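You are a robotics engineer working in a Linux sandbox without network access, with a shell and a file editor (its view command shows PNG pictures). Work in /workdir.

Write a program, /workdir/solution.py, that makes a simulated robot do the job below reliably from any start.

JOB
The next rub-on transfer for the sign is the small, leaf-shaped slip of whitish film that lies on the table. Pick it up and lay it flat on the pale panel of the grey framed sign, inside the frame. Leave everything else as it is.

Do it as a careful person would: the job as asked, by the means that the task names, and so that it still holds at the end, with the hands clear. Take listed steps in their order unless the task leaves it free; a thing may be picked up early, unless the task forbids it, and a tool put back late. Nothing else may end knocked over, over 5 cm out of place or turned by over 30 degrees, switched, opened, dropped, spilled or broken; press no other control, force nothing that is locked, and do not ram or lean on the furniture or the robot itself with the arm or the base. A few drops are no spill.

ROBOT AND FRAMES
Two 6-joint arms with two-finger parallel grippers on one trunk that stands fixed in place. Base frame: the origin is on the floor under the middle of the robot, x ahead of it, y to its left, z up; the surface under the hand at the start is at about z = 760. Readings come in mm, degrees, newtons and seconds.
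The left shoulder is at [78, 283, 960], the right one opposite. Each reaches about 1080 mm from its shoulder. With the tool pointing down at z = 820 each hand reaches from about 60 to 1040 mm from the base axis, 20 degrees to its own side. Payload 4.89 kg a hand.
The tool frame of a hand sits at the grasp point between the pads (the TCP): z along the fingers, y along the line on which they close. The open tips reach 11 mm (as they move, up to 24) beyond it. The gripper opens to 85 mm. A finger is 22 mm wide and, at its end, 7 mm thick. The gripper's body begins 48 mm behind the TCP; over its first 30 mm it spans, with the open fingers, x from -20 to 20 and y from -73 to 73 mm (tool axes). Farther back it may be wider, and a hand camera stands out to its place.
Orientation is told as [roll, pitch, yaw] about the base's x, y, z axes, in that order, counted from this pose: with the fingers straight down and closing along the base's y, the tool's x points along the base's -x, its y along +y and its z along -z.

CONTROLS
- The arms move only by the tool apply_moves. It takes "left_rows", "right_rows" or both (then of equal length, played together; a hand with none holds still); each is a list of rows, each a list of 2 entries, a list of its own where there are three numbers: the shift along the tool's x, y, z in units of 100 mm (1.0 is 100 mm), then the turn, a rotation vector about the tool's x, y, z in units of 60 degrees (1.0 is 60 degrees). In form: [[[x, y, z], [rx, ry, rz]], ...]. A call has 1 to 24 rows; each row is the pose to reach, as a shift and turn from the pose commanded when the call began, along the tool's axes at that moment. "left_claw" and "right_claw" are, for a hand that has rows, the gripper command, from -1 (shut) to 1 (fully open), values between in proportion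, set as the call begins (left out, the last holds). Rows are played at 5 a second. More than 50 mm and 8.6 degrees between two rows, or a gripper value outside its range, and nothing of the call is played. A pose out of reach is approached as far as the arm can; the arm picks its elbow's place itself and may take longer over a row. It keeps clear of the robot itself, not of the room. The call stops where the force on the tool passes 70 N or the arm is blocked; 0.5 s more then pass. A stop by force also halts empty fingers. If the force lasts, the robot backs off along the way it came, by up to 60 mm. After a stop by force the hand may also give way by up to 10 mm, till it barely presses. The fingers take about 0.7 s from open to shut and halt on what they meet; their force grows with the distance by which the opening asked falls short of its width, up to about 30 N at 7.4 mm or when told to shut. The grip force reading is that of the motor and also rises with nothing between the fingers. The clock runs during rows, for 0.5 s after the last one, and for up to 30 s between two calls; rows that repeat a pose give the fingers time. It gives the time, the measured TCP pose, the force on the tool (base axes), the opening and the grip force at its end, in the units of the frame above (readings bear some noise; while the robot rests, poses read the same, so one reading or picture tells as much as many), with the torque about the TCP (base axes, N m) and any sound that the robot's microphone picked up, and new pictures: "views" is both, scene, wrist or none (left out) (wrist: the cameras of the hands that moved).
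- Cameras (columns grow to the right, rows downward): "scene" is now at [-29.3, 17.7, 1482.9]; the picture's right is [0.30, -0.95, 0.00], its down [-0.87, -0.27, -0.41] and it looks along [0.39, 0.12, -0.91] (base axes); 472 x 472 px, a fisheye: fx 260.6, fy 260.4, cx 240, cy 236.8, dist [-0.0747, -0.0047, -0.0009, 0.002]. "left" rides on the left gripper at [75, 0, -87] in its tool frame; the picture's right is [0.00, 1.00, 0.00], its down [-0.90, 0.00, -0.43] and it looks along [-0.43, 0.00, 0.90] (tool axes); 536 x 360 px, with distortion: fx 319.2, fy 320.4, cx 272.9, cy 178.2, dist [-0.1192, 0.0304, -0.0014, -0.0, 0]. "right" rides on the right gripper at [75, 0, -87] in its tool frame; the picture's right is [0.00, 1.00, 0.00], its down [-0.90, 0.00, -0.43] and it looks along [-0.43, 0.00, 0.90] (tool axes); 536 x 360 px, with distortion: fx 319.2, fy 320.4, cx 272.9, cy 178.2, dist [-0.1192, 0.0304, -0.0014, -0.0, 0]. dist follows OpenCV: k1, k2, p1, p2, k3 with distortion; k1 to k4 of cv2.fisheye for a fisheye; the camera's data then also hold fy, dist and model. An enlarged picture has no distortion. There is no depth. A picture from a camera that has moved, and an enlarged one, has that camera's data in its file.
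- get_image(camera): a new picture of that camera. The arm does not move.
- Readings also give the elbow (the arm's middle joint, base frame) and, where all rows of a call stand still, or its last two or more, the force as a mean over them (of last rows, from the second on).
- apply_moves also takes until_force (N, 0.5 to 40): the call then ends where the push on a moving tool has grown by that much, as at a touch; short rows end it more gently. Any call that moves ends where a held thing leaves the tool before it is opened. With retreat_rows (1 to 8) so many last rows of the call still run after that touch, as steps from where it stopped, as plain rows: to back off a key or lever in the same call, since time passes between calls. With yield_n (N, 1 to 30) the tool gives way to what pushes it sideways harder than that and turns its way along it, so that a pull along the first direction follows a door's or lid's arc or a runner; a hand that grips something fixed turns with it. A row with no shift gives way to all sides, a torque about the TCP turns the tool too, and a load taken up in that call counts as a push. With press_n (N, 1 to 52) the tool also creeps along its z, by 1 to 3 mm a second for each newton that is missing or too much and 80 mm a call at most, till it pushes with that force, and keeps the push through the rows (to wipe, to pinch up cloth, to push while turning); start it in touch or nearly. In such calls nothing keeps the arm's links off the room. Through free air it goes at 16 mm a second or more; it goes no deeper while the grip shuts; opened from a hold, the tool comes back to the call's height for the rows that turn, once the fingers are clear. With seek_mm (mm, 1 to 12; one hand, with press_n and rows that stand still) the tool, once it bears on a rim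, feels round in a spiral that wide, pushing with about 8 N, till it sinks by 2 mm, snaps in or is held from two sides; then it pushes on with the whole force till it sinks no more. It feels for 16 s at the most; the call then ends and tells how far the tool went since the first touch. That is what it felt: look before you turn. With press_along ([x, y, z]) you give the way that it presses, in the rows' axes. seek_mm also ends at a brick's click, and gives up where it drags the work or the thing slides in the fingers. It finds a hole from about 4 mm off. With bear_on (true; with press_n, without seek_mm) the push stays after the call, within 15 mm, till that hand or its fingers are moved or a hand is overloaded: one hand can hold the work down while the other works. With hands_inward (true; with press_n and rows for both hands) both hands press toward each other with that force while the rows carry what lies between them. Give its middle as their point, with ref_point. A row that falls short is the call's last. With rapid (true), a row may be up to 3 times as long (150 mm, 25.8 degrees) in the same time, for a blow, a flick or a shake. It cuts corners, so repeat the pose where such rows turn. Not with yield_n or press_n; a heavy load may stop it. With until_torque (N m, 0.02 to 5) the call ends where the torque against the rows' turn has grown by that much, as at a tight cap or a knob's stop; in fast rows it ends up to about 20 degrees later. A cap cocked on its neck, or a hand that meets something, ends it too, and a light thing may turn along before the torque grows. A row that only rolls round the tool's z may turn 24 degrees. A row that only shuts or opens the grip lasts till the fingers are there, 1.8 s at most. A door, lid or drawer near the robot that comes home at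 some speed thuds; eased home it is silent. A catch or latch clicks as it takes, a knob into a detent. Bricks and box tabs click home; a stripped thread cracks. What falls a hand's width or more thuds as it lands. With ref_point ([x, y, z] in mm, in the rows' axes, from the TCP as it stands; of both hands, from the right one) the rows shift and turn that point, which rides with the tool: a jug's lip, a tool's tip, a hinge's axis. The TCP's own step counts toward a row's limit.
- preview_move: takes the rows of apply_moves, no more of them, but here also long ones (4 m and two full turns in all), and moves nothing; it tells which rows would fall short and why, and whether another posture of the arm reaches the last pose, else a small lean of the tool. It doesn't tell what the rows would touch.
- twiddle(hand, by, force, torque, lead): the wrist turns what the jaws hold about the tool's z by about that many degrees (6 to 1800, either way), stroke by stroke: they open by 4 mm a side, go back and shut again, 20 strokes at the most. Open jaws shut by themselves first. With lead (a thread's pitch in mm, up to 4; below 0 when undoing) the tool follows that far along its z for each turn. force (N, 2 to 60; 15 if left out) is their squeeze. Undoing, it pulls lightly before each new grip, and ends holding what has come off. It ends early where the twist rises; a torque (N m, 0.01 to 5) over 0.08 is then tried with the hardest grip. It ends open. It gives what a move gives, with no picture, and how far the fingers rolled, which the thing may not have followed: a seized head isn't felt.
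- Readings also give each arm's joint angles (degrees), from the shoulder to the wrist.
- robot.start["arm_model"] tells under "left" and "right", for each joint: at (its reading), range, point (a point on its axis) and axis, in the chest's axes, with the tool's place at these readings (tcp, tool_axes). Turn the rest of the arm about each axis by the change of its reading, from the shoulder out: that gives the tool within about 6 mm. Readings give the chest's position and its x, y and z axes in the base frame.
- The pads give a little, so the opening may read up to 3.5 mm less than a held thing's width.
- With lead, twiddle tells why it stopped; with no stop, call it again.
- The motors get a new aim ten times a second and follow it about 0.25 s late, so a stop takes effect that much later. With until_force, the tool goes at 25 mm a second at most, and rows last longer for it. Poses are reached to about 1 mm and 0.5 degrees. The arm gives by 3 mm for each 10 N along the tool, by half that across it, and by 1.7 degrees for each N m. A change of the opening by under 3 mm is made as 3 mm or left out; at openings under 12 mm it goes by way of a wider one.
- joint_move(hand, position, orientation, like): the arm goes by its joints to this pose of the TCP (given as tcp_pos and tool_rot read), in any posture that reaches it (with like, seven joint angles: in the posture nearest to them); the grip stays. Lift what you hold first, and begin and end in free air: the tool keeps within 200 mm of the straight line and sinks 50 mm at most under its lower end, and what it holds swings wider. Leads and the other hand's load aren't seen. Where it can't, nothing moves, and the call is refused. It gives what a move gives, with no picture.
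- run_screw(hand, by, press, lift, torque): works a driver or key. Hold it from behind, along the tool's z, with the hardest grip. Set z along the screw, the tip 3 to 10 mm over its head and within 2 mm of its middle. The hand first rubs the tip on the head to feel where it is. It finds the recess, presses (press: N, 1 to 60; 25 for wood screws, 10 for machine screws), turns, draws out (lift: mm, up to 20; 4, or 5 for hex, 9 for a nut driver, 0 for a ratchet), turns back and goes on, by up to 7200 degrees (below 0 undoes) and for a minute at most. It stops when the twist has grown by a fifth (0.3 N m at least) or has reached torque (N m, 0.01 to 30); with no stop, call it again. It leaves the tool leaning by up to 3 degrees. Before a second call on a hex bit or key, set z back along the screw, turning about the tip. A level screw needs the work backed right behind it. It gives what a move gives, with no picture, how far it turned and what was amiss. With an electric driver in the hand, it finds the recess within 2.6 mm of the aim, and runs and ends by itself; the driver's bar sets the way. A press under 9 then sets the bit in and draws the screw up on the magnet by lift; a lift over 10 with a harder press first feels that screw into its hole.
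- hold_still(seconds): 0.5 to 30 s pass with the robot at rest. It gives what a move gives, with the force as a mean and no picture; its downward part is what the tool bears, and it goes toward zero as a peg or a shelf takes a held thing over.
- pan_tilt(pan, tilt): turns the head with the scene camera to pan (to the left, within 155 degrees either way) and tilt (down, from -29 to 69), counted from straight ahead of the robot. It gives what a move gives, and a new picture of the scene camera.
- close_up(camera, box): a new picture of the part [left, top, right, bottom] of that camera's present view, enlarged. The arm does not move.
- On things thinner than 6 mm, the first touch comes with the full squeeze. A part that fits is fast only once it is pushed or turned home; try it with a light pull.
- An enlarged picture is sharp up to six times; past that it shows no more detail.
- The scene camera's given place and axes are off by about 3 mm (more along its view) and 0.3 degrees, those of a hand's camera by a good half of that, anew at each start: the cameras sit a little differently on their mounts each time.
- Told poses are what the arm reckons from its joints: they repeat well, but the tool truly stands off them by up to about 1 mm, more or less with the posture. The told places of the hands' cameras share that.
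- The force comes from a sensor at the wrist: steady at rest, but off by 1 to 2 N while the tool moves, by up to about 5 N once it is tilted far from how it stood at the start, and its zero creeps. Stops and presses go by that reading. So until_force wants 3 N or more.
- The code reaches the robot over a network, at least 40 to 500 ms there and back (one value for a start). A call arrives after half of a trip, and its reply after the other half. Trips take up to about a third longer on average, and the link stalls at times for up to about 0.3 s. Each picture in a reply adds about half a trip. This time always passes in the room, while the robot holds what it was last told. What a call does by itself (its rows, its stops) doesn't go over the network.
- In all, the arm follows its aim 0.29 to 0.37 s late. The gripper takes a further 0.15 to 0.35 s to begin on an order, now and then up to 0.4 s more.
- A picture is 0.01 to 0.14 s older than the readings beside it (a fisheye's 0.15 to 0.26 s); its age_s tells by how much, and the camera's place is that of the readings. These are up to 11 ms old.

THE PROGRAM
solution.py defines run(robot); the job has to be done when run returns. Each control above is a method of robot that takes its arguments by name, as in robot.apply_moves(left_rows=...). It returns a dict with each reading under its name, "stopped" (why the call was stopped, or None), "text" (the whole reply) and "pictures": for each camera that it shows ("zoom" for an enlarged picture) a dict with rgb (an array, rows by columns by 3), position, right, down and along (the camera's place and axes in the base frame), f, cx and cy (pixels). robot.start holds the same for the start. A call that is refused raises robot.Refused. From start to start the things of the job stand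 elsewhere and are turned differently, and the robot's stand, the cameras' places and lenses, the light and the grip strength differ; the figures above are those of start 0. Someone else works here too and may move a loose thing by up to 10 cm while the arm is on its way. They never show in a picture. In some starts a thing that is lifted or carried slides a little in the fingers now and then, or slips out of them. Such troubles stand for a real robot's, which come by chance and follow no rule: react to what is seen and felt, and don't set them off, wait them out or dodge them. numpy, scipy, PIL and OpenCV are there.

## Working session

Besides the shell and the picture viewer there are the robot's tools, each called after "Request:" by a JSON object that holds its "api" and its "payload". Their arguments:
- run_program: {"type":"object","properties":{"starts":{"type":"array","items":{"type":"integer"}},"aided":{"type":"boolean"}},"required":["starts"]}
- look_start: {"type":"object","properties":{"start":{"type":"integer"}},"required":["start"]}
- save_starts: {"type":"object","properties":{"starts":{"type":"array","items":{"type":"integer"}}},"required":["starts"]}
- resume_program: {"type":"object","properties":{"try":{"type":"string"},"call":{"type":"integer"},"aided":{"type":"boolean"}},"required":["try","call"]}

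Start 0 reads:
time_s: 0.0
left_tcp_pos: [676.1, 365.4, 1029.5]
left_tool_rot: [0.0, 0.0, 0.0]
left_ft_force: [0.0, 0.0, 0.0]
left_torque: [0.0, 0.0, 0.0]
left_opening: 85.3
left_gripper_force: 0.1
left_joint angles: [-7.5, 16.9, 0.0, 87.1, 104.0, 90.0, -7.5]
left_elbow: [184.1, 429.1, 1366.9]
right_tcp_pos: [599.2, -281.0, 955.1]
right_tool_rot: [0.0, -0.1, -0.1]
right_ft_force: [0.0, 0.0, 0.0]
right_torque: [0.0, 0.0, 0.0]
right_opening: 85.3
right_gripper_force: 0.0
right_joint angles: [0.6, 12.4, 0.0, 104.6, 117.1, 90.0, 0.7]
right_elbow: [151.1, -412.1, 1375.0]
chest position: [-0.2, -0.1, 960.0]
chest axes: [[1.0, -0.0002, 0.0], [0.0002, 1.0, 0.0], [0.0, 0.0, 1.0]]
head pan, tilt: [17.3, 66.0]
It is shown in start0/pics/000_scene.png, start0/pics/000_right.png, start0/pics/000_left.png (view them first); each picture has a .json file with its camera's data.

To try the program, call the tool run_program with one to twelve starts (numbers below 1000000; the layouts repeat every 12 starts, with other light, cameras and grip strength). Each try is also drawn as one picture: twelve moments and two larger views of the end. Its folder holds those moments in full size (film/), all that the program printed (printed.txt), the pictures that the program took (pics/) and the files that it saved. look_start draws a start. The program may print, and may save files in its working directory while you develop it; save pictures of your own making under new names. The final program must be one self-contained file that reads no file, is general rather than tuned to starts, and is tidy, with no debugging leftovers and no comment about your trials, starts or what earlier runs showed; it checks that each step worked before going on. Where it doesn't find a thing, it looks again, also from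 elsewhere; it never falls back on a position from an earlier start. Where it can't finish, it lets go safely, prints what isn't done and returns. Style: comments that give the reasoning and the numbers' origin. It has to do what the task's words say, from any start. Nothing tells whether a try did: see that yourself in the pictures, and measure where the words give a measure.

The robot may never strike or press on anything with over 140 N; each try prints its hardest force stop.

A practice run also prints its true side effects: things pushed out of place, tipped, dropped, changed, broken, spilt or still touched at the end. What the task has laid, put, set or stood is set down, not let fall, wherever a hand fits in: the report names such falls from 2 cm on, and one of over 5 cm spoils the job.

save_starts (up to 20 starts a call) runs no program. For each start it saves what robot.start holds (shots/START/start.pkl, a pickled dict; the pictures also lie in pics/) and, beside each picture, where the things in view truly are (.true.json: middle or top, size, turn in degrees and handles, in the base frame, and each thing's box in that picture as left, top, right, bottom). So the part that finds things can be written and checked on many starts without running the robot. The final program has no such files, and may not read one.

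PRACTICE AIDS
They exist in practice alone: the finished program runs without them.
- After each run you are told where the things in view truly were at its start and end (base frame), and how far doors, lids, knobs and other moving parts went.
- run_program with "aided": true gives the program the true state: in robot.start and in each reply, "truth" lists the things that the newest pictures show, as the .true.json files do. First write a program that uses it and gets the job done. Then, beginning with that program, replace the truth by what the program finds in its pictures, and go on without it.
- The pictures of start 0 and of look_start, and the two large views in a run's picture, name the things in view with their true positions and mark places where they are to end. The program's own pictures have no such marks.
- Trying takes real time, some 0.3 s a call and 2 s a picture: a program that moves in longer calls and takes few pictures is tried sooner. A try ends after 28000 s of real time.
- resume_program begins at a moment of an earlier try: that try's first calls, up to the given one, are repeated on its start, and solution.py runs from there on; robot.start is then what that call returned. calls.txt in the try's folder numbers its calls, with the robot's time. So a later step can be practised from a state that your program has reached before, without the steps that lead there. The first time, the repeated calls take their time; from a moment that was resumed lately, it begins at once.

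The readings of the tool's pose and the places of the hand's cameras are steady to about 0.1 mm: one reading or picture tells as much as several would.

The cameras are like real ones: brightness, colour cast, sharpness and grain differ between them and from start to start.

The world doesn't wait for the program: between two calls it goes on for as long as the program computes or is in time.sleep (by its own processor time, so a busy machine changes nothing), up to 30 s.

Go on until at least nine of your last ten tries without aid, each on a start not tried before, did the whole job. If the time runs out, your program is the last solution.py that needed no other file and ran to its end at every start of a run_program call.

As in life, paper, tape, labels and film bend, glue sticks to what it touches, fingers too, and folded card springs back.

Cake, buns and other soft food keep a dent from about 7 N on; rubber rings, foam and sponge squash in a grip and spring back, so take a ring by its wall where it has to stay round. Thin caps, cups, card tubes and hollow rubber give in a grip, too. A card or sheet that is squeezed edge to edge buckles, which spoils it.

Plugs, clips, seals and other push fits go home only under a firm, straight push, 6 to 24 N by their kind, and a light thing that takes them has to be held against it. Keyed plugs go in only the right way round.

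```bash
cd /workdir; ls -laR . | head -50; cat start0/pics/*.json; nproc; free -g; python3 -c "import cv2, scipy, numpy; print(cv2.__version__, scipy.__version__, numpy.__version__)"
```

```text
.:
total 16
drwxr-xr-x  4 agent agent 4096 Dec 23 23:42 .
drwxr-xr-x 22 root  root  4096 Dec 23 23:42 ..
drwxr-xr-x  2 agent agent 4096 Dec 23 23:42 pics
drwxr-xr-x  3 agent agent 4096 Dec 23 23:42 start0

./pics:
total 8
drwxr-xr-x 2 agent agent 4096 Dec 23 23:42 .
drwxr-xr-x 4 agent agent 4096 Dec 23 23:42 ..

./start0:
total 12
drwxr-xr-x 3 agent agent 4096 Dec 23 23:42 .
drwxr-xr-x 4 agent agent 4096 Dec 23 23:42 ..
drwxr-xr-x 2 agent agent 4096 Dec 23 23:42 pics

./start0/pics:
total 832
drwxr-xr-x 2 agent agent   4096 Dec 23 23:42 .
drwxr-xr-x 3 agent agent   4096 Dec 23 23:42 ..
-rw-r--r-- 1 agent agent    270 Jan  1  1970 000_left.json
-rw-r--r-- 1 agent agent 223077 Jan  1  1970 000_left.png
-rw-r--r-- 1 agent agent    273 Jan  1  1970 000_right.json
-rw-r--r-- 1 agent agent 260284 Jan  1  1970 000_right.png
-rw-r--r-- 1 agent agent    271 Jan  1  1970 000_scene.json
-rw-r--r-- 1 agent agent 341248 Jan  1  1970 000_scene.png
{"position": [600.6, 365.6, 1116.4], "right": [0.0012, 1.0, -0.001], "down": [0.9021, -0.0006, 0.4315], "along": [0.4315, -0.0014, -0.9021], "f": 319.2, "cx": 272.9, "cy": 178.2, "fy": 320.4, "dist": [-0.1192, 0.0304, -0.0014, -0.0, 0], "model": "radial", "age_s": 0.03}{"position": [524.2, -281.0, 1042.9], "right": [0.0025, 1.0, -0.0014], "down": [0.9018, -0.0016, 0.4323], "along": [0.4323, -0.0024, -0.9018], "f": 319.2, "cx": 272.9, "cy": 178.2, "fy": 320.4, "dist": [-0.1192, 0.0304, -0.0014, -0.0, 0], "model": "radial", "age_s": 0.047}{"position": [-29.3, 17.7, 1482.9], "right": [0.297, -0.9549, 0.0], "down": [-0.8724, -0.2713, -0.4067], "along":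 [0.3883, 0.1208, -0.9136], "f": 260.6, "cx": 240.0, "cy": 236.8, "fy": 260.4, "dist": [-0.0747, -0.0047, -0.0009, 0.002], "model": "fisheye", "age_s": 0.195}2
               total        used        free      shared  buff/cache   available
Mem:               3           0           3           0           0           3
Swap:              0           0           0
4.12.0 1.16.1 2.3.5
```

View /workdir/start0/pics/000_scene.png

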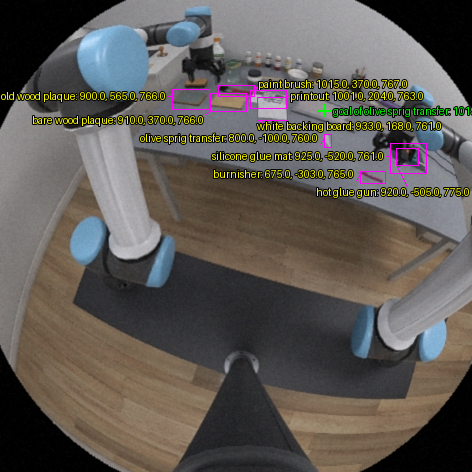

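View /workdir/start0/pics/000_right.png

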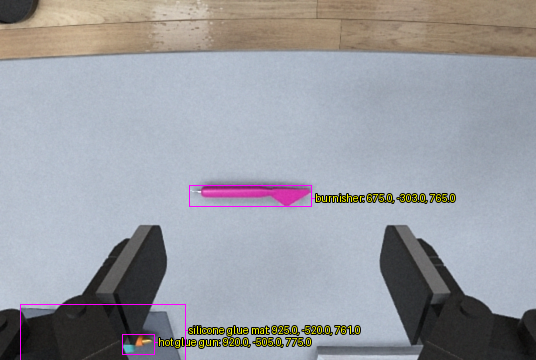

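View /workdir/start0/pics/000_left.png

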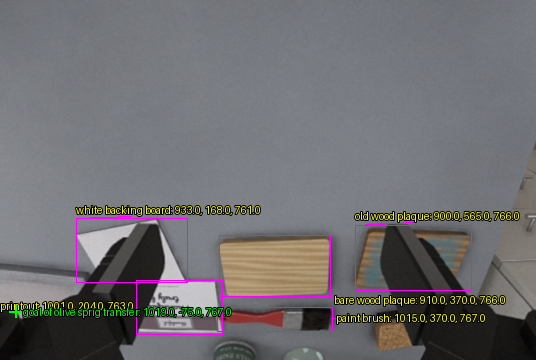

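Request:
{"api": "save_starts", "payload": {"starts": [0,1,2,3,4,5,6,7,8,9,10,11,12,13,14,15,16,17,18,19]}}

```text
shots/0: start.pkl, pics/000_scene.true.json, pics/000_right.true.json, pics/000_left.true.json
shots/1: start.pkl, pics/000_scene.true.json, pics/000_right.true.json, pics/000_left.true.json
shots/2: start.pkl, pics/000_scene.true.json, pics/000_right.true.json, pics/000_left.true.json
shots/3: start.pkl, pics/000_scene.true.json, pics/000_right.true.json, pics/000_left.true.json
shots/4: start.pkl, pics/000_scene.true.json, pics/000_right.true.json, pics/000_left.true.json
shots/5: start.pkl, pics/000_scene.true.json, pics/000_right.true.json, pics/000_left.true.json
shots/6: start.pkl, pics/000_scene.true.json, pics/000_right.true.json, pics/000_left.true.json
shots/7: start.pkl, pics/000_scene.true.json, pics/000_right.true.json, pics/000_left.true.json
shots/8: start.pkl, pics/000_scene.true.json, pics/000_right.true.json, pics/000_left.true.json
shots/9: start.pkl, pics/000_scene.true.json, pics/000_right.true.json, pics/000_left.true.json
shots/10: start.pkl, pics/000_scene.true.json, pics/000_right.true.json, pics/000_left.true.json
shots/11: start.pkl, pics/000_scene.true.json, pics/000_right.true.json, pics/000_left.true.json
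shots/12: start.pkl, pics/000_scene.true.json, pics/000_right.true.json, pics/000_left.true.json
shots/13: start.pkl, pics/000_scene.true.json, pics/000_right.true.json, pics/000_left.true.json
shots/14: start.pkl, pics/000_scene.true.json, pics/000_right.true.json, pics/000_left.true.json
shots/15: start.pkl, pics/000_scene.true.json, pics/000_right.true.json, pics/000_left.true.json
shots/16: start.pkl, pics/000_scene.true.json, pics/000_right.true.json, pics/000_left.true.json
shots/17: start.pkl, pics/000_scene.true.json, pics/000_right.true.json, pics/000_left.true.json
shots/18: start.pkl, pics/000_scene.true.json, pics/000_right.true.json, pics/000_left.true.json
shots/19: start.pkl, pics/000_scene.true.json, pics/000_right.true.json, pics/000_left.true.json
```

Request:
{"api": "look_start", "payload": {"start": 1}}

```text
time_s: 0.0
left_tcp_pos: [611.9, 130.1, 1050.0]
left_tool_rot: [0.0, 0.0, 0.0]
left_ft_force: [0.0, 0.0, 0.0]
left_torque: [0.0, 0.0, 0.0]
left_opening: 85.1
left_gripper_force: 0.1
left_joint angles: [15.3, 17.0, 0.0, 84.0, 101.0, 90.0, 15.3]
left_elbow: [178.0, 381.0, 1367.1]
right_tcp_pos: [576.0, -273.0, 974.2]
right_tool_rot: [0.0, 0.0, 0.0]
right_ft_force: [0.0, 0.0, 0.0]
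right_torque: [0.0, 0.0, 0.0]
right_opening: 85.1
right_gripper_force: 0.1
right_joint angles: [1.5, 8.6, 0.0, 106.1, 114.7, 90.0, 1.5]
right_elbow: [122.9, -411.1, 1380.0]
chest position: [-0.1, 0.1, 960.0]
chest axes: [[1.0, -0.0002, 0.0], [0.0002, 1.0, 0.0], [0.0, 0.0, 1.0]]
head pan, tilt: [-33.2, 49.5]
pictures: runs/002_start1/pics/000_scene.png, runs/002_start1/pics/000_right.png, runs/002_start1/pics/000_left.png
```

```bash
cd /workdir; cat shots/0/pics/000_scene.true.json; echo; python3 -c "
import pickle,json
d=pickle.load(open('shots/0/start.pkl','rb'))
for k,v in d.items():
    if k=='pictures':
        for c,p in v.items(): print(c,{a:(b if a!='rgb' else b.shape) for a,b in p.items()})
    else: print(k,repr(v))
"
```

```text
{"time_s": 0.0, "things": [{"name": "olive sprig transfer", "centre": [800.0, -100.0, 760.0], "corners": [[837.0, -99.0, 760.0], [838.0, -83.0, 760.0], [763.0, -111.0, 760.0], [764.0, -116.0, 760.0]], "top_z": 760.0, "own_corners": [[800.0, -87.0, 760.0], [764.0, -116.0, 760.0], [833.0, -102.0, 760.0], [838.0, -83.0, 760.0]], "lies_open": 1.0, "box": [324, 134, 331, 147]}, {"name": "sign panel", "top": [1019.0, -75.0, 767.0], "size": [257.0, 147.0], "yaw": -94.0}, {"name": "burnisher", "centre": [675.0, -303.0, 765.0], "size": [120.0, 21.0, 10.0], "yaw": -90.0, "tilt": 0, "foot_top_z": [760.0, 770.0], "box": [360, 171, 385, 183]}, {"name": "bare wood plaque", "centre": [910.0, 370.0, 766.0], "size": [150.0, 100.0, 12.0], "yaw": -87.0, "tilt": 0, "foot_top_z": [760.0, 772.0], "box": [210, 93, 246, 111]}, {"name": "old wood plaque", "centre": [900.0, 565.0, 766.0], "size": [150.0, 100.0, 12.0], "yaw": -94.0, "tilt": 0, "foot_top_z": [760.0, 772.0], "box": [172, 89, 209, 109]}, {"name": "white backing board", "centre": [933.0, 168.0, 761.0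], "size": [127.0, 178.0, 3.0], "yaw": -77.0, "tilt": 0, "foot_top_z": [760.0, 763.0], "box": [257, 97, 287, 120]}, {"name": "paint brush", "centre": [1015.0, 370.0, 767.0], "size": [176.0, 41.0, 13.0], "yaw": 88.0, "tilt": 0, "foot_top_z": [760.0, 773.0], "handles": [[1013.0, 318.0, 766.0]], "box": [218, 85, 254, 96]}, {"name": "hot glue gun", "centre": [920.0, -505.0, 775.0], "size": [131.0, 103.0, 27.0], "yaw": -90.0, "tilt": 1, "foot_top_z": [761.0, 789.0], "box": [396, 148, 418, 165]}, {"name": "silicone glue mat", "centre": [925.0, -520.0, 761.0], "size": [210.0, 150.0, 2.0], "yaw": -88.0, "tilt": 0, "foot_top_z": [760.0, 762.0], "box": [390, 143, 426, 173]}, {"name": "printout", "centre": [1001.0, 204.0, 763.0], "corners": [[1060.0, 129.0, 763.0], [1057.0, 281.0, 761.0], [941.0, 279.0, 763.0], [944.0, 127.0, 763.0]], "top_z": 763.0, "own_corners": [[941.0, 279.0, 763.0], [944.0, 127.0, 763.0], [1060.0, 129.0, 763.0], [1057.0, 281.0, 761.0]], "lies_open": 1.0, "box": [250, 90, 286, 108]}]}
stopped None
text 'time_s: 0.0\nleft_tcp_pos: [676.1, 365.4, 1029.5]\nleft_tool_rot: [0.0, 0.0, 0.0]\nleft_ft_force: [0.0, 0.0, 0.0]\nleft_torque: [0.0, 0.0, 0.0]\nleft_opening: 85.3\nleft_gripper_force: 0.1\nleft_joint angles: [-7.5, 16.9, 0.0, 87.1, 104.0, 90.0, -7.5]\nleft_elbow: [184.1, 429.1, 1366.9]\nright_tcp_pos: [599.2, -281.0, 955.1]\nright_tool_rot: [0.0, -0.1, -0.1]\nright_ft_force: [0.0, 0.0, 0.0]\nright_torque: [0.0, 0.0, 0.0]\nright_opening: 85.3\nright_gripper_force: 0.0\nright_joint angles: [0.6, 12.4, 0.0, 104.6, 117.1, 90.0, 0.7]\nright_elbow: [151.1, -412.1, 1375.0]\nchest position: [-0.2, -0.1, 960.0]\nchest axes: [[1.0, -0.0002, 0.0], [0.0002, 1.0, 0.0], [0.0, 0.0, 1.0]]\nhead pan, tilt: [17.3, 66.0]'
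time_s 0.0
left_tcp_pos [676.1, 365.4, 1029.5]
left_tool_rot [0.0, 0.0, 0.0]
left_ft_force [0.0, 0.0, 0.0]
left_torque [0.0, 0.0, 0.0]
left_opening 85.3
left_gripper_force 0.1
left_joint angles [-7.5, 16.9, 0.0, 87.1, 104.0, 90.0, -7.5]
left_elbow [184.1, 429.1, 1366.9]
right_tcp_pos [599.2, -281.0, 955.1]
right_tool_rot [0.0, -0.1, -0.1]
right_ft_force [0.0, 0.0, 0.0]
right_torque [0.0, 0.0, 0.0]
right_opening 85.3
right_gripper_force 0.0
right_joint angles [0.6, 12.4, 0.0, 104.6, 117.1, 90.0, 0.7]
right_elbow [151.1, -412.1, 1375.0]
chest position [-0.2, -0.1, 960.0]
chest axes [[1.0, -0.0002, 0.0], [0.0002, 1.0, 0.0], [0.0, 0.0, 1.0]]
head pan, tilt [17.3, 66.0]
scene {'position': array([ -29.3,   17.7, 1482.9]), 'right': array([ 0.297 , -0.9549,  0.    ]), 'down': array([-0.8724, -0.2713, -0.4067]), 'along': array([ 0.3883,  0.1208, -0.9136]), 'f': 260.6, 'cx': 240.0, 'cy': 236.8, 'fy': 260.4, 'dist': array([-0.0747, -0.0047, -0.0009,  0.002 ]), 'model': 'fisheye', 'age_s': 0.195, 'rgb': (472, 472, 3)}
right {'position': array([ 524.2, -281. , 1042.9]), 'right': array([ 0.0025,  1.    , -0.0014]), 'down': array([ 0.9018, -0.0016,  0.4323]), 'along': array([ 0.4323, -0.0024, -0.9018]), 'f': 319.2, 'cx': 272.9, 'cy': 178.2, 'fy': 320.4, 'dist': array([-0.1192,  0.0304, -0.0014, -0.    ,  0.    ]), 'model': 'radial', 'age_s': 0.047, 'rgb': (360, 536, 3)}
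left {'position': array([ 600.6,  365.6, 1116.4]), 'right': array([ 0.0012,  1.    , -0.001 ]), 'down': array([ 9.021e-01, -6.000e-04,  4.315e-01]), 'along': array([ 0.4315, -0.0014, -0.9021]), 'f': 319.2, 'cx': 272.9, 'cy': 178.2, 'fy': 320.4, 'dist': array([-0.1192,  0.0304, -0.0014, -0.    ,  0.    ]), 'model': 'radial', 'age_s': 0.03, 'rgb': (360, 536, 3)}
arm_model {'left': {'at': [-7.45, 16.91, 0.0, 87.12, 104.02, 89.99, -7.46], 'range': [[-170.0, 170.0], [-95.0, 112.0], [0.0, 0.0], [2.0, 164.0], [-66.0, 273.0], [-170.0, 170.0], [-175.0, 175.0]], 'point': [[60.0, 420.0, 0.0], [77.9, 283.2, 0.0], [77.9, 283.2, 0.0], [183.5, 429.1, 406.6], [560.6, 478.4, 311.6], [577.0, 352.5, 311.6], [676.2, 365.4, 211.6]], 'axis': [[0.0, 0.0, -1.0], [-0.1297, 0.9916, 0.0], [0.0, 0.0, 0.0], [-0.1297, 0.9916, 0.0], [0.1297, -0.9916, 0.0], [0.9916, 0.1297, -0.0002], [0.0001, 0.0001, 1.0]], 'slides': [False, False, False, False, False, False, False], 'tcp': [676.2, 365.4, 69.6], 'tool_axes': [[-1.0, 0.0002, 0.0001], [0.0002, 1.0, -0.0001], [-0.0001, -0.0001, -1.0]]}, 'right': {'at': [0.58, 12.39, 0.0, 104.62, 117.07, 90.04, 0.67], 'range': [[-170.0, 170.0], [-95.0, 112.0], [0.0, 0.0], [2.0, 164.0], [-66.0, 273.0], [-170.0, 170.0], [-175.0, 175.0]], 'point': [[60.0, -420.0, 0.0], [58.6, -282.0, 0.0], [58.6, -282.0, 0.0], [151.1, -412.1, 415.1], [500.3, -408.5, 237.1], [499.0, -281.5, 237.1], [599.1, -280.6, 137.2]], 'axis': [[0.0, 0.0, 1.0], [-0.0102, 0.9999, 0.0], [0.0, 0.0, 0.0], [-0.0102, 0.9999, 0.0], [0.0102, -0.9999, 0.0], [-0.9999, -0.0102, -0.001], [0.001, -0.0007, -1.0]], 'slides': [False, False, False, False, False, False, False], 'tcp': [599.3, -280.7, -4.9], 'tool_axes': [[-1.0, 0.0016, -0.001], [0.0016, 1.0, -0.0007], [0.001, -0.0007, -1.0]]}}
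```

View /workdir/runs/002_start1/pics/000_scene.png

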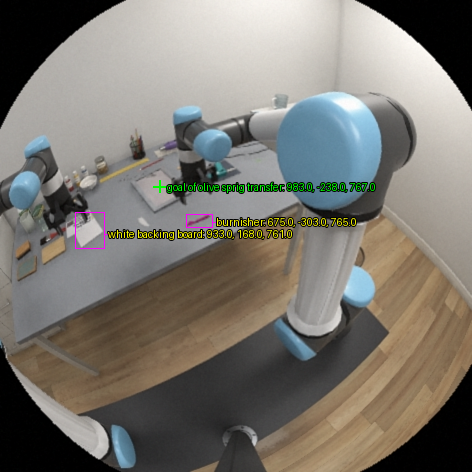

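```bash
cd /workdir; cat > tab.py <<'E'
import pickle,json,glob,sys
for s in map(int,sys.argv[1:]):
    d=pickle.load(open(f'shots/{s}/start.pkl','rb'))
    T={}
    for f in glob.glob(f'shots/{s}/pics/*.true.json'):
        for t in json.load(open(f))['things']: T[t['name']]=t
    print('==',s,d['left_tcp_pos'],d['right_tcp_pos'],d['left_tool_rot'],d['right_tool_rot'],d['head pan, tilt'],d['chest position'])
    for n in sorted(T):
        t=T[n]
        if 'transfer' in n: print('   ',n,t['centre'],t['own_corners'],t['top_z'])
        elif 'sign' in n: print('   ',n,{k:v for k,v in t.items() if k!='name'})
    print('    ',[(n,T[n]['centre'][:2]) for n in sorted(T) if 'transfer' not in n and 'sign' not in n])
E
python3 tab.py $(seq 0 19)
python3 -c "
import pickle,numpy as np
from PIL import Image
ims=[pickle.load(open(f'shots/{s}/start.pkl','rb'))['pictures']['scene']['rgb'] for s in range(12)]
print([i.shape for i in ims])
Image.fromarray(np.vstack([np.hstack(ims[i*4:i*4+4]) for i in range(3)])).save('pics/all.png')
"
```

```text
== 0 [676.1, 365.4, 1029.5] [599.2, -281.0, 955.1] [0.0, 0.0, 0.0] [0.0, -0.1, -0.1] [17.3, 66.0] [-0.2, -0.1, 960.0]
    olive sprig transfer [800.0, -100.0, 760.0] [[800.0, -87.0, 760.0], [764.0, -116.0, 760.0], [833.0, -102.0, 760.0], [838.0, -83.0, 760.0]] 760.0
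    sign panel {'top': [1019.0, -75.0, 767.0], 'size': [257.0, 147.0], 'yaw': -94.0}
     [('bare wood plaque', [910.0, 370.0]), ('burnisher', [675.0, -303.0]), ('hot glue gun', [920.0, -505.0]), ('old wood plaque', [900.0, 565.0]), ('paint brush', [1015.0, 370.0]), ('printout', [1001.0, 204.0]), ('silicone glue mat', [925.0, -520.0]), ('white backing board', [933.0, 168.0])]
== 1 [611.9, 130.1, 1050.0] [576.0, -273.0, 974.2] [0.0, 0.0, 0.0] [0.0, 0.0, 0.0] [-33.2, 49.5] [-0.1, 0.1, 960.0]
    olive sprig transfer [800.0, -100.0, 760.0] [[800.0, -87.0, 760.0], [764.0, -116.0, 760.0], [833.0, -102.0, 760.0], [838.0, -83.0, 760.0]] 760.0
    sign panel {'top': [983.0, -238.0, 767.0], 'size': [257.0, 147.0], 'yaw': 7.0}
     [('burnisher', [675.0, -303.0]), ('white backing board', [933.0, 168.0])]
== 2 [620.4, 233.9, 994.6] [628.4, -353.9, 1030.8] [0.0, 0.0, 0.0] [-0.1, 0.0, 0.0] [-18.9, 16.9] [0.1, 0.0, 959.9]
    olive sprig transfer [750.0, -150.0, 760.0] [[750.0, -137.0, 760.0], [714.0, -166.0, 760.0], [783.0, -152.0, 760.0], [788.0, -133.0, 760.0]] 760.0
    sign panel {'top': [984.0, -152.0, 767.0], 'size': [257.0, 147.0], 'yaw': -91.0}
     [('bare wood plaque', [860.0, 320.0]), ('burnisher', [625.0, -353.0]), ('glue gun switch', [835.0, -590.0]), ('hot glue gun', [870.0, -555.0]), ('loaded glue stick', [835.0, -623.0]), ('old wood plaque', [850.0, 515.0]), ('paint brush', [965.0, 320.0]), ('printout', [951.0, 154.0]), ('silicone glue mat', [875.0, -570.0]), ('white backing board', [883.0, 118.0])]
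== 3 [699.3, 272.4, 982.9] [525.2, -195.2, 950.7] [0.0, 0.0, 0.0] [0.0, 0.0, 0.0] [-35.1, 58.6] [0.1, 0.1, 959.8]
    olive sprig transfer [750.0, -100.0, 760.0] [[750.0, -87.0, 760.0], [714.0, -116.0, 760.0], [783.0, -102.0, 760.0], [788.0, -83.0, 760.0]] 760.0
    sign panel {'top': [975.0, -181.0, 767.0], 'size': [257.0, 147.0], 'yaw': -109.0}
     [('bare wood plaque', [860.0, 370.0]), ('brush rinsing jar', [1080.0, 420.0]), ('burnisher', [625.0, -303.0]), ('chalk paint pot', [1060.0, 300.0]), ('lid', [1060.0, 300.0]), ('old wood plaque', [850.0, 565.0]), ('paint brush', [965.0, 370.0]), ('printout', [951.0, 204.0]), ('white backing board', [883.0, 168.0])]
== 4 [735.6, 303.6, 961.2] [654.5, -283.6, 1002.1] [0.0, 0.0, 0.0] [0.0, 0.0, 0.0] [-6.9, 29.2] [0.1, 0.1, 960.2]
    olive sprig transfer [800.0, -100.0, 760.0] [[800.0, -87.0, 760.0], [764.0, -116.0, 760.0], [833.0, -102.0, 760.0], [838.0, -83.0, 760.0]] 760.0
    sign panel {'top': [1018.0, -47.0, 767.0], 'size': [257.0, 147.0], 'yaw': -179.0}
     [('bare wood plaque', [910.0, 370.0]), ('brush rinsing jar', [1130.0, 420.0]), ('burnisher', [675.0, -303.0]), ('chalk paint pot', [1110.0, 300.0]), ('glue gun switch', [885.0, -540.0]), ('hot glue gun', [920.0, -505.0]), ('lid', [1110.0, 300.0]), ('loaded glue stick', [885.0, -573.0]), ('old wood plaque', [900.0, 565.0]), ('paint brush', [1015.0, 370.0]), ('printout', [1001.0, 204.0]), ('silicone glue mat', [925.0, -520.0]), ('white backing board', [933.0, 168.0])]
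== 5 [607.4, 199.5, 988.9] [524.5, -197.6, 1027.3] [0.0, 0.0, 0.0] [0.0, 0.0, 0.0] [-2.7, 57.0] [-0.1, -0.2, 960.0]
    olive sprig transfer [800.0, -100.0, 760.0] [[800.0, -87.0, 760.0], [764.0, -116.0, 760.0], [833.0, -102.0, 760.0], [838.0, -83.0, 760.0]] 760.0
    sign panel {'top': [990.0, -131.0, 767.0], 'size': [257.0, 147.0], 'yaw': -77.0}
     [('bare wood plaque', [910.0, 370.0]), ('burnisher', [675.0, -303.0]), ('white backing board', [933.0, 168.0])]
== 6 [583.7, 243.5, 988.4] [626.7, -236.5, 1011.7] [0.0, 0.0, 0.0] [0.0, 0.0, -0.1] [14.8, 37.0] [-0.0, 0.2, 959.7]
    olive sprig transfer [800.0, -50.0, 760.0] [[800.0, -37.0, 760.0], [764.0, -66.0, 760.0], [833.0, -52.0, 760.0], [838.0, -33.0, 760.0]] 760.0
    sign panel {'top': [1009.0, -138.0, 767.0], 'size': [257.0, 147.0], 'yaw': 114.0}
     [('bare wood plaque', [910.0, 420.0]), ('burnisher', [675.0, -253.0]), ('hot glue gun', [920.0, -455.0]), ('white backing board', [933.0, 218.0])]
== 7 [616.4, 217.6, 988.4] [522.7, -201.7, 961.4] [0.0, -0.1, 0.0] [-0.1, 0.0, -0.1] [2.6, 42.3] [-0.2, -0.0, 960.1]
    olive sprig transfer [750.0, -50.0, 760.0] [[750.0, -37.0, 760.0], [714.0, -66.0, 760.0], [783.0, -52.0, 760.0], [788.0, -33.0, 760.0]] 760.0
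    sign panel {'top': [1009.0, -121.0, 767.0], 'size': [257.0, 147.0], 'yaw': 90.0}
     [('bare wood plaque', [860.0, 420.0]), ('burnisher', [625.0, -253.0]), ('printout', [951.0, 254.0]), ('white backing board', [883.0, 218.0])]
== 8 [587.0, 214.5, 1003.0] [668.3, -290.8, 1026.3] [0.0, 0.0, 0.0] [0.0, 0.0, 0.0] [-32.2, 59.3] [0.1, 0.2, 959.9]
    framed sign {'centre': [964.0, -223.0, 767.0], 'size': [305.0, 195.0, 14.0], 'yaw': -100.0, 'tilt': 0, 'foot_top_z': [760.0, 775.0], 'box': [-6, 291, 67, 325]}
    olive sprig transfer [750.0, -150.0, 760.0] [[750.0, -137.0, 760.0], [714.0, -166.0, 760.0], [783.0, -152.0, 760.0], [788.0, -133.0, 760.0]] 760.0
    sign panel {'top': [964.0, -223.0, 767.0], 'size': [257.0, 147.0], 'yaw': -100.0}
     [('bare wood plaque', [860.0, 320.0]), ('burnisher', [625.0, -353.0]), ('glue gun switch', [835.0, -590.0]), ('glue gun trigger', [870.0, -558.0]), ('hot glue gun', [870.0, -555.0]), ('loaded glue stick', [835.0, -623.0]), ('printout', [951.0, 154.0]), ('silicone glue mat', [875.0, -570.0]), ('white backing board', [883.0, 118.0])]
== 9 [623.0, 234.5, 984.4] [686.5, -261.2, 1027.2] [0.1, 0.1, -0.1] [0.0, 0.1, 0.0] [-21.3, 21.0] [0.1, -0.1, 960.0]
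    olive sprig transfer [800.0, -50.0, 760.0] [[800.0, -37.0, 760.0], [764.0, -66.0, 760.0], [833.0, -52.0, 760.0], [838.0, -33.0, 760.0]] 760.0
    sign panel {'top': [1021.0, -65.0, 767.0], 'size': [257.0, 147.0], 'yaw': 85.0}
     [('bare wood plaque', [910.0, 420.0]), ('burnisher', [675.0, -253.0]), ('glue gun switch', [885.0, -490.0]), ('hot glue gun', [920.0, -455.0]), ('loaded glue stick', [885.0, -523.0]), ('printout', [1001.0, 254.0]), ('silicone glue mat', [925.0, -470.0]), ('white backing board', [933.0, 218.0])]
== 10 [585.5, 275.5, 1046.2] [558.9, -247.4, 1051.9] [-0.1, 0.0, -0.1] [0.0, 0.0, 0.0] [6.9, 43.9] [0.0, -0.1, 960.1]
    olive sprig transfer [800.0, -100.0, 760.0] [[800.0, -87.0, 760.0], [764.0, -116.0, 760.0], [833.0, -102.0, 760.0], [838.0, -83.0, 760.0]] 760.0
    sign panel {'top': [965.0, -156.0, 766.0], 'size': [257.0, 147.0], 'yaw': -98.0}
     [('bare wood plaque', [910.0, 370.0]), ('burnisher', [675.0, -303.0])]
== 11 [679.3, 230.7, 970.4] [629.4, -269.4, 1027.6] [0.0, -0.1, -0.1] [0.0, 0.1, -0.1] [-17.6, 53.4] [0.1, -0.1, 960.0]
    framed sign {'centre': [971.0, -182.0, 767.0], 'size': [305.0, 195.0, 14.0], 'yaw': 80.0, 'tilt': 0, 'foot_top_z': [760.0, 774.0], 'box': [-7, 268, 87, 317]}
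    olive sprig transfer [800.0, -150.0, 760.0] [[800.0, -137.0, 760.0], [764.0, -166.0, 760.0], [833.0, -152.0, 760.0], [838.0, -133.0, 760.0]] 760.0
    sign panel {'top': [971.0, -182.0, 766.0], 'size': [257.0, 147.0], 'yaw': 80.0}
     [('bare wood plaque', [910.0, 320.0]), ('burnisher', [675.0, -353.0]), ('old wood plaque', [900.0, 515.0]), ('paint brush', [1015.0, 320.0]), ('printout', [1001.0, 154.0]), ('white backing board', [933.0, 118.0])]
== 12 [576.2, 191.3, 1039.4] [570.3, -208.9, 951.2] [0.0, 0.0, 0.0] [0.0, 0.1, 0.0] [-19.2, 42.0] [-0.2, -0.1, 960.0]
    olive sprig transfer [800.0, -100.0, 760.0] [[800.0, -87.0, 760.0], [764.0, -116.0, 760.0], [833.0, -102.0, 760.0], [838.0, -83.0, 760.0]] 760.0
    sign panel {'top': [1019.0, -75.0, 767.0], 'size': [257.0, 147.0], 'yaw': -94.0}
     [('burnisher', [675.0, -303.0])]
== 13 [639.5, 244.1, 999.3] [552.4, -288.6, 972.5] [0.0, 0.1, -0.1] [0.0, 0.0, -0.1] [-5.5, 20.1] [0.0, 0.1, 960.0]
    olive sprig transfer [800.0, -100.0, 760.0] [[800.0, -87.0, 760.0], [764.0, -116.0, 760.0], [833.0, -102.0, 760.0], [838.0, -83.0, 760.0]] 760.0
    sign panel {'top': [983.0, -238.0, 767.0], 'size': [257.0, 147.0], 'yaw': 7.0}
     [('bare wood plaque', [910.0, 370.0]), ('burnisher', [675.0, -303.0]), ('printout', [1001.0, 204.0]), ('white backing board', [933.0, 168.0])]
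== 14 [629.6, 211.8, 978.4] [587.4, -234.9, 1058.1] [-0.1, 0.0, 0.0] [0.0, -0.1, -0.1] [-24.6, 31.2] [-0.0, 0.2, 959.9]
    olive sprig transfer [750.0, -150.0, 760.0] [[750.0, -137.0, 760.0], [714.0, -166.0, 760.0], [783.0, -152.0, 760.0], [788.0, -133.0, 760.0]] 760.0
    sign panel {'top': [984.0, -152.0, 767.0], 'size': [257.0, 147.0], 'yaw': -91.0}
     [('bare wood plaque', [860.0, 320.0]), ('burnisher', [625.0, -353.0]), ('old wood plaque', [850.0, 515.0]), ('paint brush', [965.0, 320.0]), ('printout', [951.0, 154.0]), ('white backing board', [883.0, 118.0])]
== 15 [568.2, 198.7, 956.2] [570.6, -267.1, 1048.2] [0.0, 0.0, 0.0] [0.0, 0.0, 0.0] [1.9, 48.3] [0.2, 0.1, 959.9]
    olive sprig transfer [750.0, -100.0, 760.0] [[750.0, -87.0, 760.0], [714.0, -116.0, 760.0], [783.0, -102.0, 760.0], [788.0, -83.0, 760.0]] 760.0
    sign panel {'top': [975.0, -181.0, 767.0], 'size': [257.0, 147.0], 'yaw': -109.0}
     [('bare wood plaque', [860.0, 370.0]), ('burnisher', [625.0, -303.0]), ('printout', [951.0, 204.0]), ('white backing board', [883.0, 168.0])]
== 16 [529.9, 183.7, 1043.8] [555.5, -224.4, 953.3] [0.0, 0.0, 0.0] [0.0, -0.1, 0.0] [19.7, 57.7] [-0.0, 0.3, 960.0]
    olive sprig transfer [800.0, -100.0, 760.0] [[800.0, -87.0, 760.0], [764.0, -116.0, 760.0], [833.0, -102.0, 760.0], [838.0, -83.0, 760.0]] 760.0
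    sign panel {'top': [1018.0, -47.0, 767.0], 'size': [257.0, 147.0], 'yaw': -179.0}
     [('burnisher', [675.0, -303.0])]
== 17 [684.2, 302.3, 1048.3] [642.9, -237.2, 1004.2] [0.0, 0.0, -0.1] [0.0, 0.0, 0.0] [-31.4, 59.0] [-0.0, 0.0, 960.0]
    framed sign {'centre': [990.0, -131.0, 768.0], 'size': [305.0, 195.0, 14.0], 'yaw': -77.0, 'tilt': 0, 'foot_top_z': [760.0, 775.0], 'box': [-9, 220, 97, 333]}
    olive sprig transfer [800.0, -100.0, 760.0] [[800.0, -87.0, 760.0], [764.0, -116.0, 760.0], [833.0, -102.0, 760.0], [838.0, -83.0, 760.0]] 760.0
    sign panel {'top': [990.0, -131.0, 767.0], 'size': [257.0, 147.0], 'yaw': -77.0}
     [('bare wood plaque', [910.0, 370.0]), ('burnisher', [675.0, -303.0]), ('glue gun switch', [885.0, -540.0]), ('old wood plaque', [900.0, 565.0]), ('paint brush', [1015.0, 370.0]), ('printout', [1001.0, 204.0]), ('white backing board', [933.0, 168.0])]
== 18 [545.6, 289.4, 961.8] [577.4, -262.2, 1034.6] [0.0, 0.0, 0.0] [0.0, 0.0, 0.2] [-3.8, 47.0] [-0.1, 0.0, 960.2]
    olive sprig transfer [800.0, -50.0, 760.0] [[800.0, -37.0, 760.0], [764.0, -66.0, 760.0], [833.0, -52.0, 760.0], [838.0, -33.0, 760.0]] 760.0
    sign panel {'top': [1009.0, -138.0, 767.0], 'size': [257.0, 147.0], 'yaw': 114.0}
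     [('bare wood plaque', [910.0, 420.0]), ('burnisher', [675.0, -253.0]), ('white backing board', [933.0, 218.0])]
== 19 [557.2, 225.4, 974.4] [575.6, -272.5, 1057.7] [-0.1, -0.1, -0.1] [0.0, 0.0, 0.0] [-8.1, 52.4] [0.1, 0.0, 959.9]
    olive sprig transfer [750.0, -50.0, 760.0] [[750.0, -37.0, 760.0], [714.0, -66.0, 760.0], [783.0, -52.0, 760.0], [788.0, -33.0, 760.0]] 760.0
    sign panel {'top': [1009.0, -121.0, 767.0], 'size': [257.0, 147.0], 'yaw': 90.0}
     [('bare wood plaque', [860.0, 420.0]), ('burnisher', [625.0, -253.0]), ('hot glue gun', [870.0, -455.0]), ('printout', [951.0, 254.0]), ('white backing board', [883.0, 218.0])]
[(472, 472, 3), (472, 472, 3), (472, 472, 3), (472, 472, 3), (472, 472, 3), (472, 472, 3), (472, 472, 3), (472, 472, 3), (472, 472, 3), (472, 472, 3), (472, 472, 3), (472, 472, 3)]
```

View /workdir/pics/all.png

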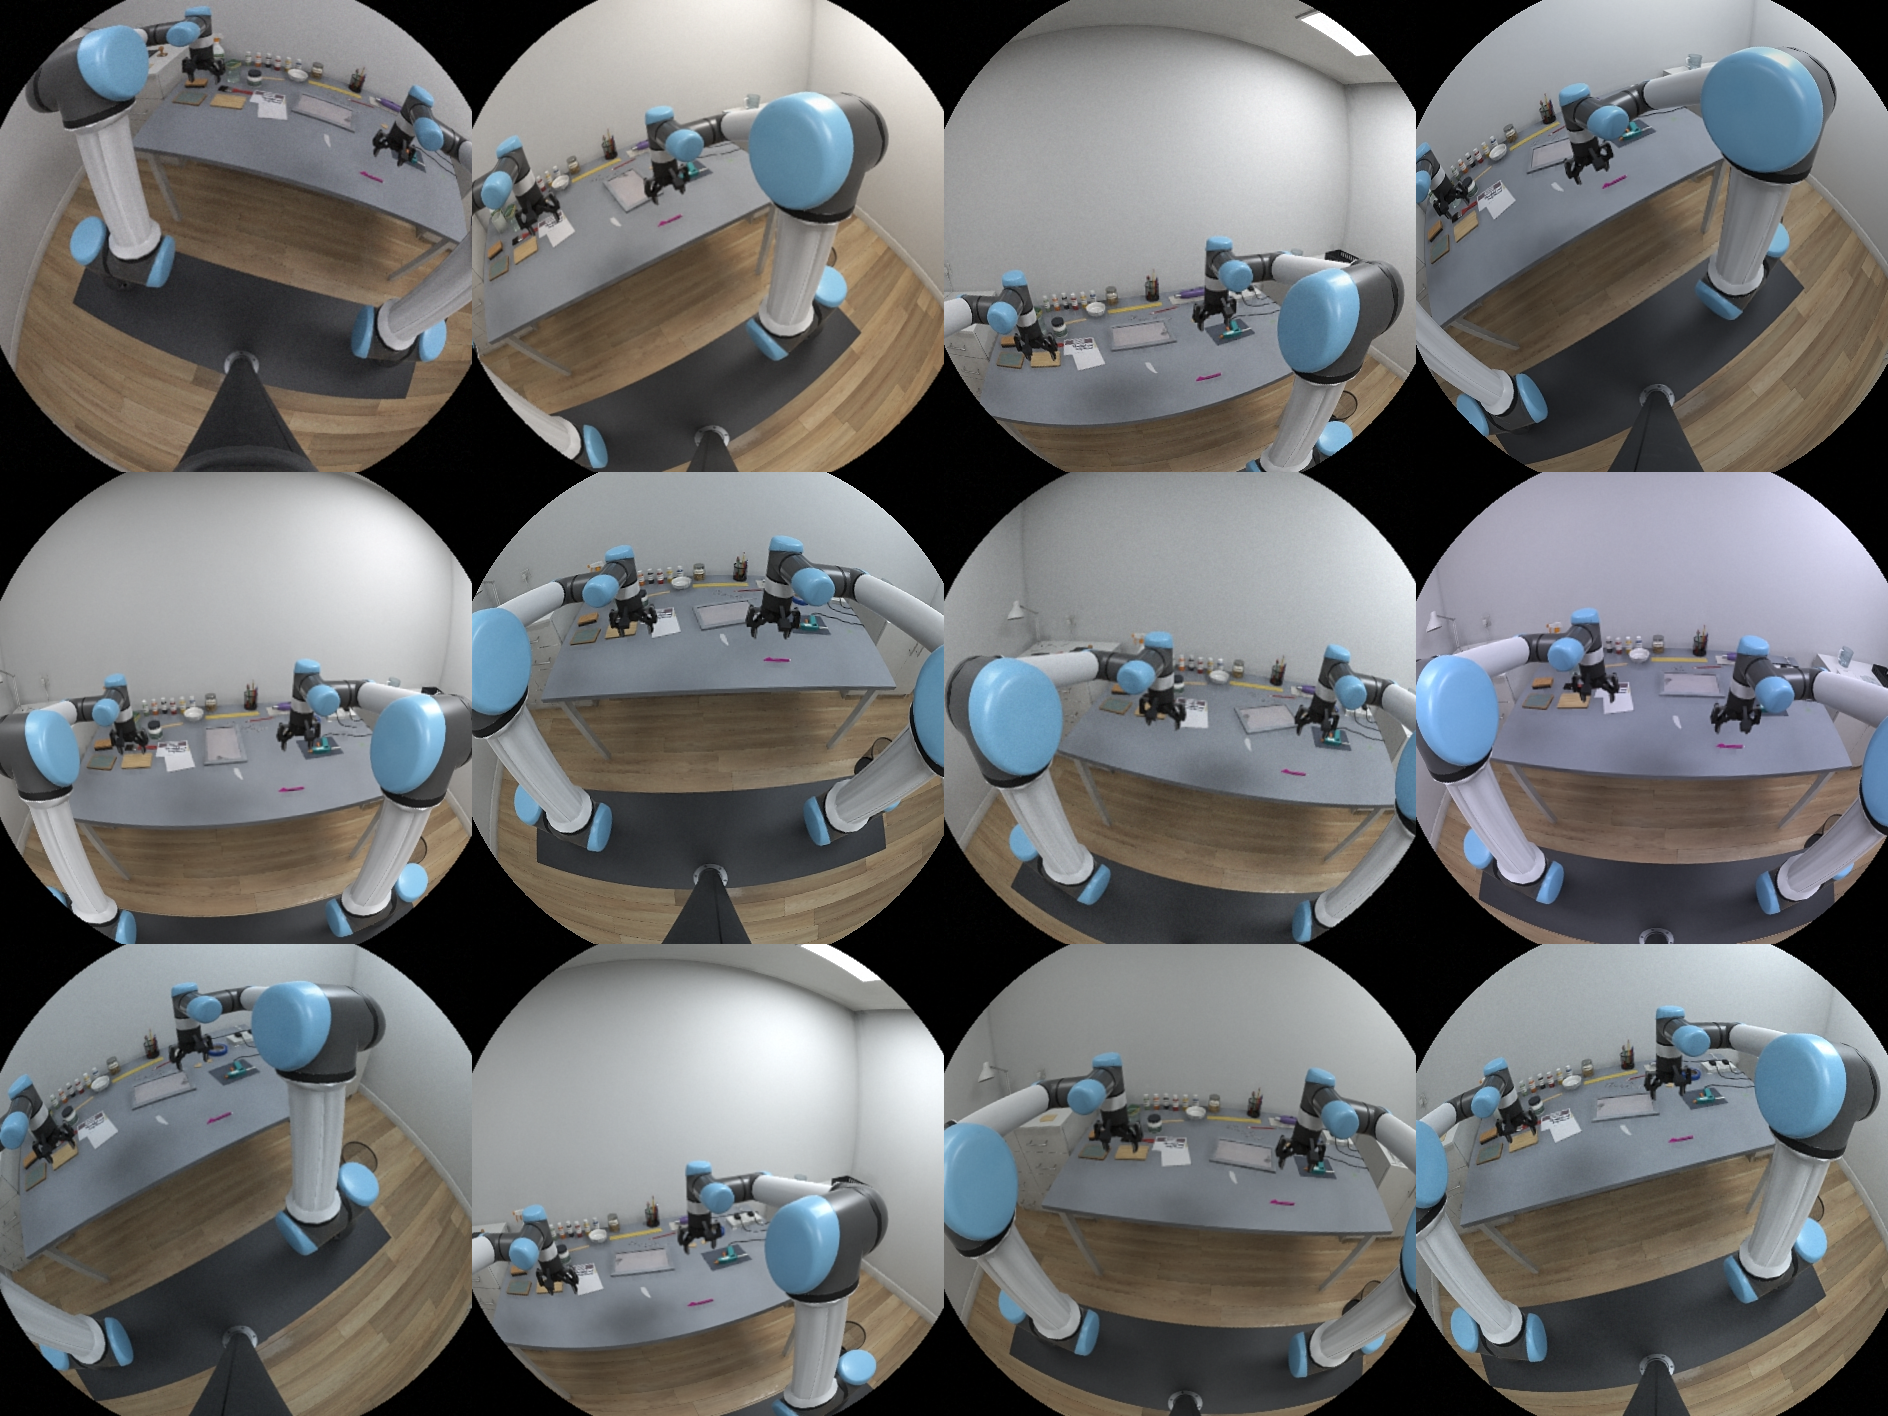

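```bash
cd /workdir; cat > lib.py <<'E'
import numpy as np, cv2, pickle
from scipy.spatial.transform import Rotation as Rot
from PIL import Image
R0=np.diag([-1.,1.,-1.])
def rot(roll=0,pitch=0,yaw=0): return Rot.from_euler('xyz',[roll,pitch,yaw],degrees=True).as_matrix()@R0
class Arm:
    def __init__(s,robot,side):
        s.r=robot; s.side=side; s.last=robot.start; s.sync()
    def meas(s): return np.array(s.last[s.side+'_tcp_pos'],float)
    def sync(s):
        s.p=s.meas(); s.R=rot(*s.last[s.side+'_tool_rot'])
    def get(s,k): return s.last[s.side+'_'+k]
    def show(s,tag=''):
        print(tag,'t',s.last['time_s'],'cmd',s.p.round(1),'tcp',s.get('tcp_pos'),s.get('tool_rot'),'F',s.get('ft_force'),'T',s.get('torque'),'open',s.get('opening'),s.get('gripper_force'),s.last['stopped'])
        for t in s.last.get('truth') or []:
            if 'transfer' in t['name']: print('      ',{k:v for k,v in t.items() if k not in('name','box','corners')})
    def move(s,p=None,R=None,claw=None,step=40,n=1,hold=0,**kw):
        p=s.p if p is None else np.array(p,float); R=s.R if R is None else R
        d=s.R.T@(p-s.p); rv=Rot.from_matrix(s.R.T@R).as_rotvec(degrees=True)
        n=max(n,int(np.ceil(max(np.linalg.norm(d)/step,np.linalg.norm(rv)/8))))
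        if n+hold>24:
            s.move(s.p+(p-s.p)/2,s.R@Rot.from_rotvec(rv/2,degrees=True).as_matrix(),claw,step)
            return s.move(p,R,claw,step,1,hold,**kw)
        rows=[[list(d*min(i,n)/n/100),list(rv*min(i,n)/n/60)] for i in range(1,n+1+hold)]
        a={s.side+'_rows':rows}
        if claw is not None: a[s.side+'_claw']=float(claw/42.5-1)
        s.last=s.r.apply_moves(**a,**kw)
        s.p=p; s.R=R
        if s.last['stopped'] or 'press_n' in kw: s.sync()
        return s.last
def project(pic,P):
    d=np.atleast_2d(P)-pic['position']
    x,y,z=d@pic['right'],d@pic['down'],d@pic['along']
    k=pic.get('dist'); 
    if k is not None and pic.get('model')=='fisheye':
        r=np.hypot(x,y)+1e-9; t=np.arctan2(r,z); td=t*(1+k[0]*t**2+k[1]*t**4+k[2]*t**6+k[3]*t**8)
        u,v=x/r*td,y/r*td
    else:
        u,v=x/z,y/z
        if k is not None:
            r2=u*u+v*v; g=1+k[0]*r2+k[1]*r2**2+k[4]*r2**3
            u,v=u*g+2*k[2]*u*v+k[3]*(r2+2*u*u), v*g+k[2]*(r2+2*v*v)+2*k[3]*u*v
    return np.stack([u*pic['f']+pic['cx'],v*pic.get('fy',pic['f'])+pic['cy']],-1)
def zoom(robot,cam,pic,P,half):
    u,v=project(pic,np.array(P,float))[0]; H,W=pic['rgb'].shape[:2]
    hx=half*W/H
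    u=np.clip(u,hx,W-hx); v=np.clip(v,half,H-half)
    return robot.close_up(camera=cam,box=[int(u-hx),int(v-half),int(u+hx),int(v+half)])['pictures']['zoom']
def truth(r,name):
    for t in r.get('truth') or []:
        if name in t['name']: return t
E
cat > e1.py <<'E'
def run(robot):
    A=Arm(robot,'right')
    r=robot.pan_tilt(pan=-8,tilt=38); print(r['text'])
    c=np.array(truth(r,'transfer')['centre']); g=np.array(truth(r,'sign panel')['top'])
    pic=r['pictures']['scene']
    z=zoom(robot,'scene',pic,(c+g)/2,80); print({k:v for k,v in z.items() if k!='rgb'},z['rgb'].shape)
    A.move(c+[0,0,200],rot(),views='wrist'); A.show()
    A.move(c+[0,0,70],rot(),views='wrist'); A.show()
    zoom(robot,'right',A.last['pictures']['right'],c,90)
    for o in (40,20,12,0):
        A.move(claw=o,hold=3,views='wrist'); A.show()
    A.move(g+[-60,0,200],rot(),claw=85,views='wrist'); A.show()
    print(A.last['text'])
    zoom(robot,'right',A.last['pictures']['right'],g,110)
E
cat lib.py e1.py > solution.py
```

```text
(no output)
```

Request:
{"api": "run_program", "payload": {"starts": [0], "aided": true}}

```text
start 0: the program crashed; ended at 2 s after 1 calls; force stops 0; side effects: none; picture: runs/003_start0/film.png
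truly, at the start (base frame, mm): olive sprig transfer middle [800.0, -100.0, 760.0], its own corners [[800.0, -87.0, 760.0], [764.0, -116.0, 760.0], [833.0, -102.0, 760.0], [838.0, -83.0, 760.0]], 100% lying open; sign panel top [1019.0, -75.0, 767.0], turned -94.0 degrees; burnisher middle [675.0, -303.0, 765.0], turned -90.0 degrees; bare wood plaque middle [910.0, 370.0, 766.0], turned -87.0 degrees; old wood plaque middle [900.0, 565.0, 766.0], turned -94.0 degrees; white backing board middle [933.0, 168.0, 761.0], turned -77.0 degrees; paint brush middle [1015.0, 370.0, 767.0], turned 88.0 degrees; hot glue gun middle [920.0, -505.0, 775.0], turned -90.0 degrees; silicone glue mat middle [925.0, -520.0, 761.0], turned -88.0 degrees; printout middle [1001.0, 204.0, 763.0], its own corners [[941.0, 279.0, 763.0], [944.0, 127.0, 763.0], [1060.0, 129.0, 763.0], [1057.0, 281.0, 761.0]], 100% lying open
truly, at the end (base frame, mm): sign panel top [1019.0, -75.0, 767.0], turned -94.0 degrees; burnisher middle [675.0, -303.0, 765.0], turned -90.0 degrees; bare wood plaque middle [910.0, 370.0, 766.0], turned -87.0 degrees; old wood plaque middle [900.0, 565.0, 766.0], turned -94.0 degrees; white backing board middle [933.0, 168.0, 761.0], turned -77.0 degrees; paint brush middle [1015.0, 370.0, 767.0], turned 88.0 degrees; hot glue gun middle [920.0, -505.0, 775.0], turned -90.0 degrees; silicone glue mat middle [925.0, -520.0, 761.0], turned -88.0 degrees; printout middle [1001.0, 204.0, 763.0], its own corners [[941.0, 279.0, 763.0], [944.0, 127.0, 763.0], [1060.0, 129.0, 763.0], [1057.0, 281.0, 761.0]], 100% lying open
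time_s: 1.4
left_tcp_pos: [676.1, 365.5, 1029.5]
left_tool_rot: [0.0, 0.0, 0.0]
left_ft_force: [0.1, 0.0, 0.0]
left_torque: [0.0, 0.01, 0.0]
left_opening: 85.3
left_gripper_force: 0.1
left_joint angles: [-7.5, 16.9, 0.0, 87.1, 104.0, 90.0, -7.5]
left_elbow: [183.0, 428.9, 1367.0]
right_tcp_pos: [599.2, -280.9, 955.2]
right_tool_rot: [0.0, -0.1, -0.1]
right_ft_force: [0.4, 0.0, 0.1]
right_torque: [0.0, 0.05, 0.01]
right_opening: 85.3
right_gripper_force: 0.1
right_joint angles: [0.6, 12.4, 0.0, 104.6, 117.1, 90.0, 0.7]
right_elbow: [151.1, -412.1, 1375.0]
chest position: [-0.2, -0.1, 960.0]
chest axes: [[1.0, 0.0, 0.0], [0.0, 1.0, 0.0], [0.0, 0.0, 1.0]]
head pan, tilt: [-8.0, 38.0]
Traceback (most recent call last):
  File "solution.py", line 55, in run
    c=np.array(truth(r,'transfer')['centre']); g=np.array(truth(r,'sign panel')['top'])
               ~~~~~~~~~~~~~~~~~~~^^^^^^^^^^
TypeError: 'NoneType' object is not subscriptable
```

```bash
cd /workdir; sed -i "s/c=np.array(truth(r,'transfer')/c=np.array(truth(robot.start,'transfer')/; s/; print(r\['text'\])//" e1.py; cat lib.py e1.py > solution.py
```

```text
(no output)
```

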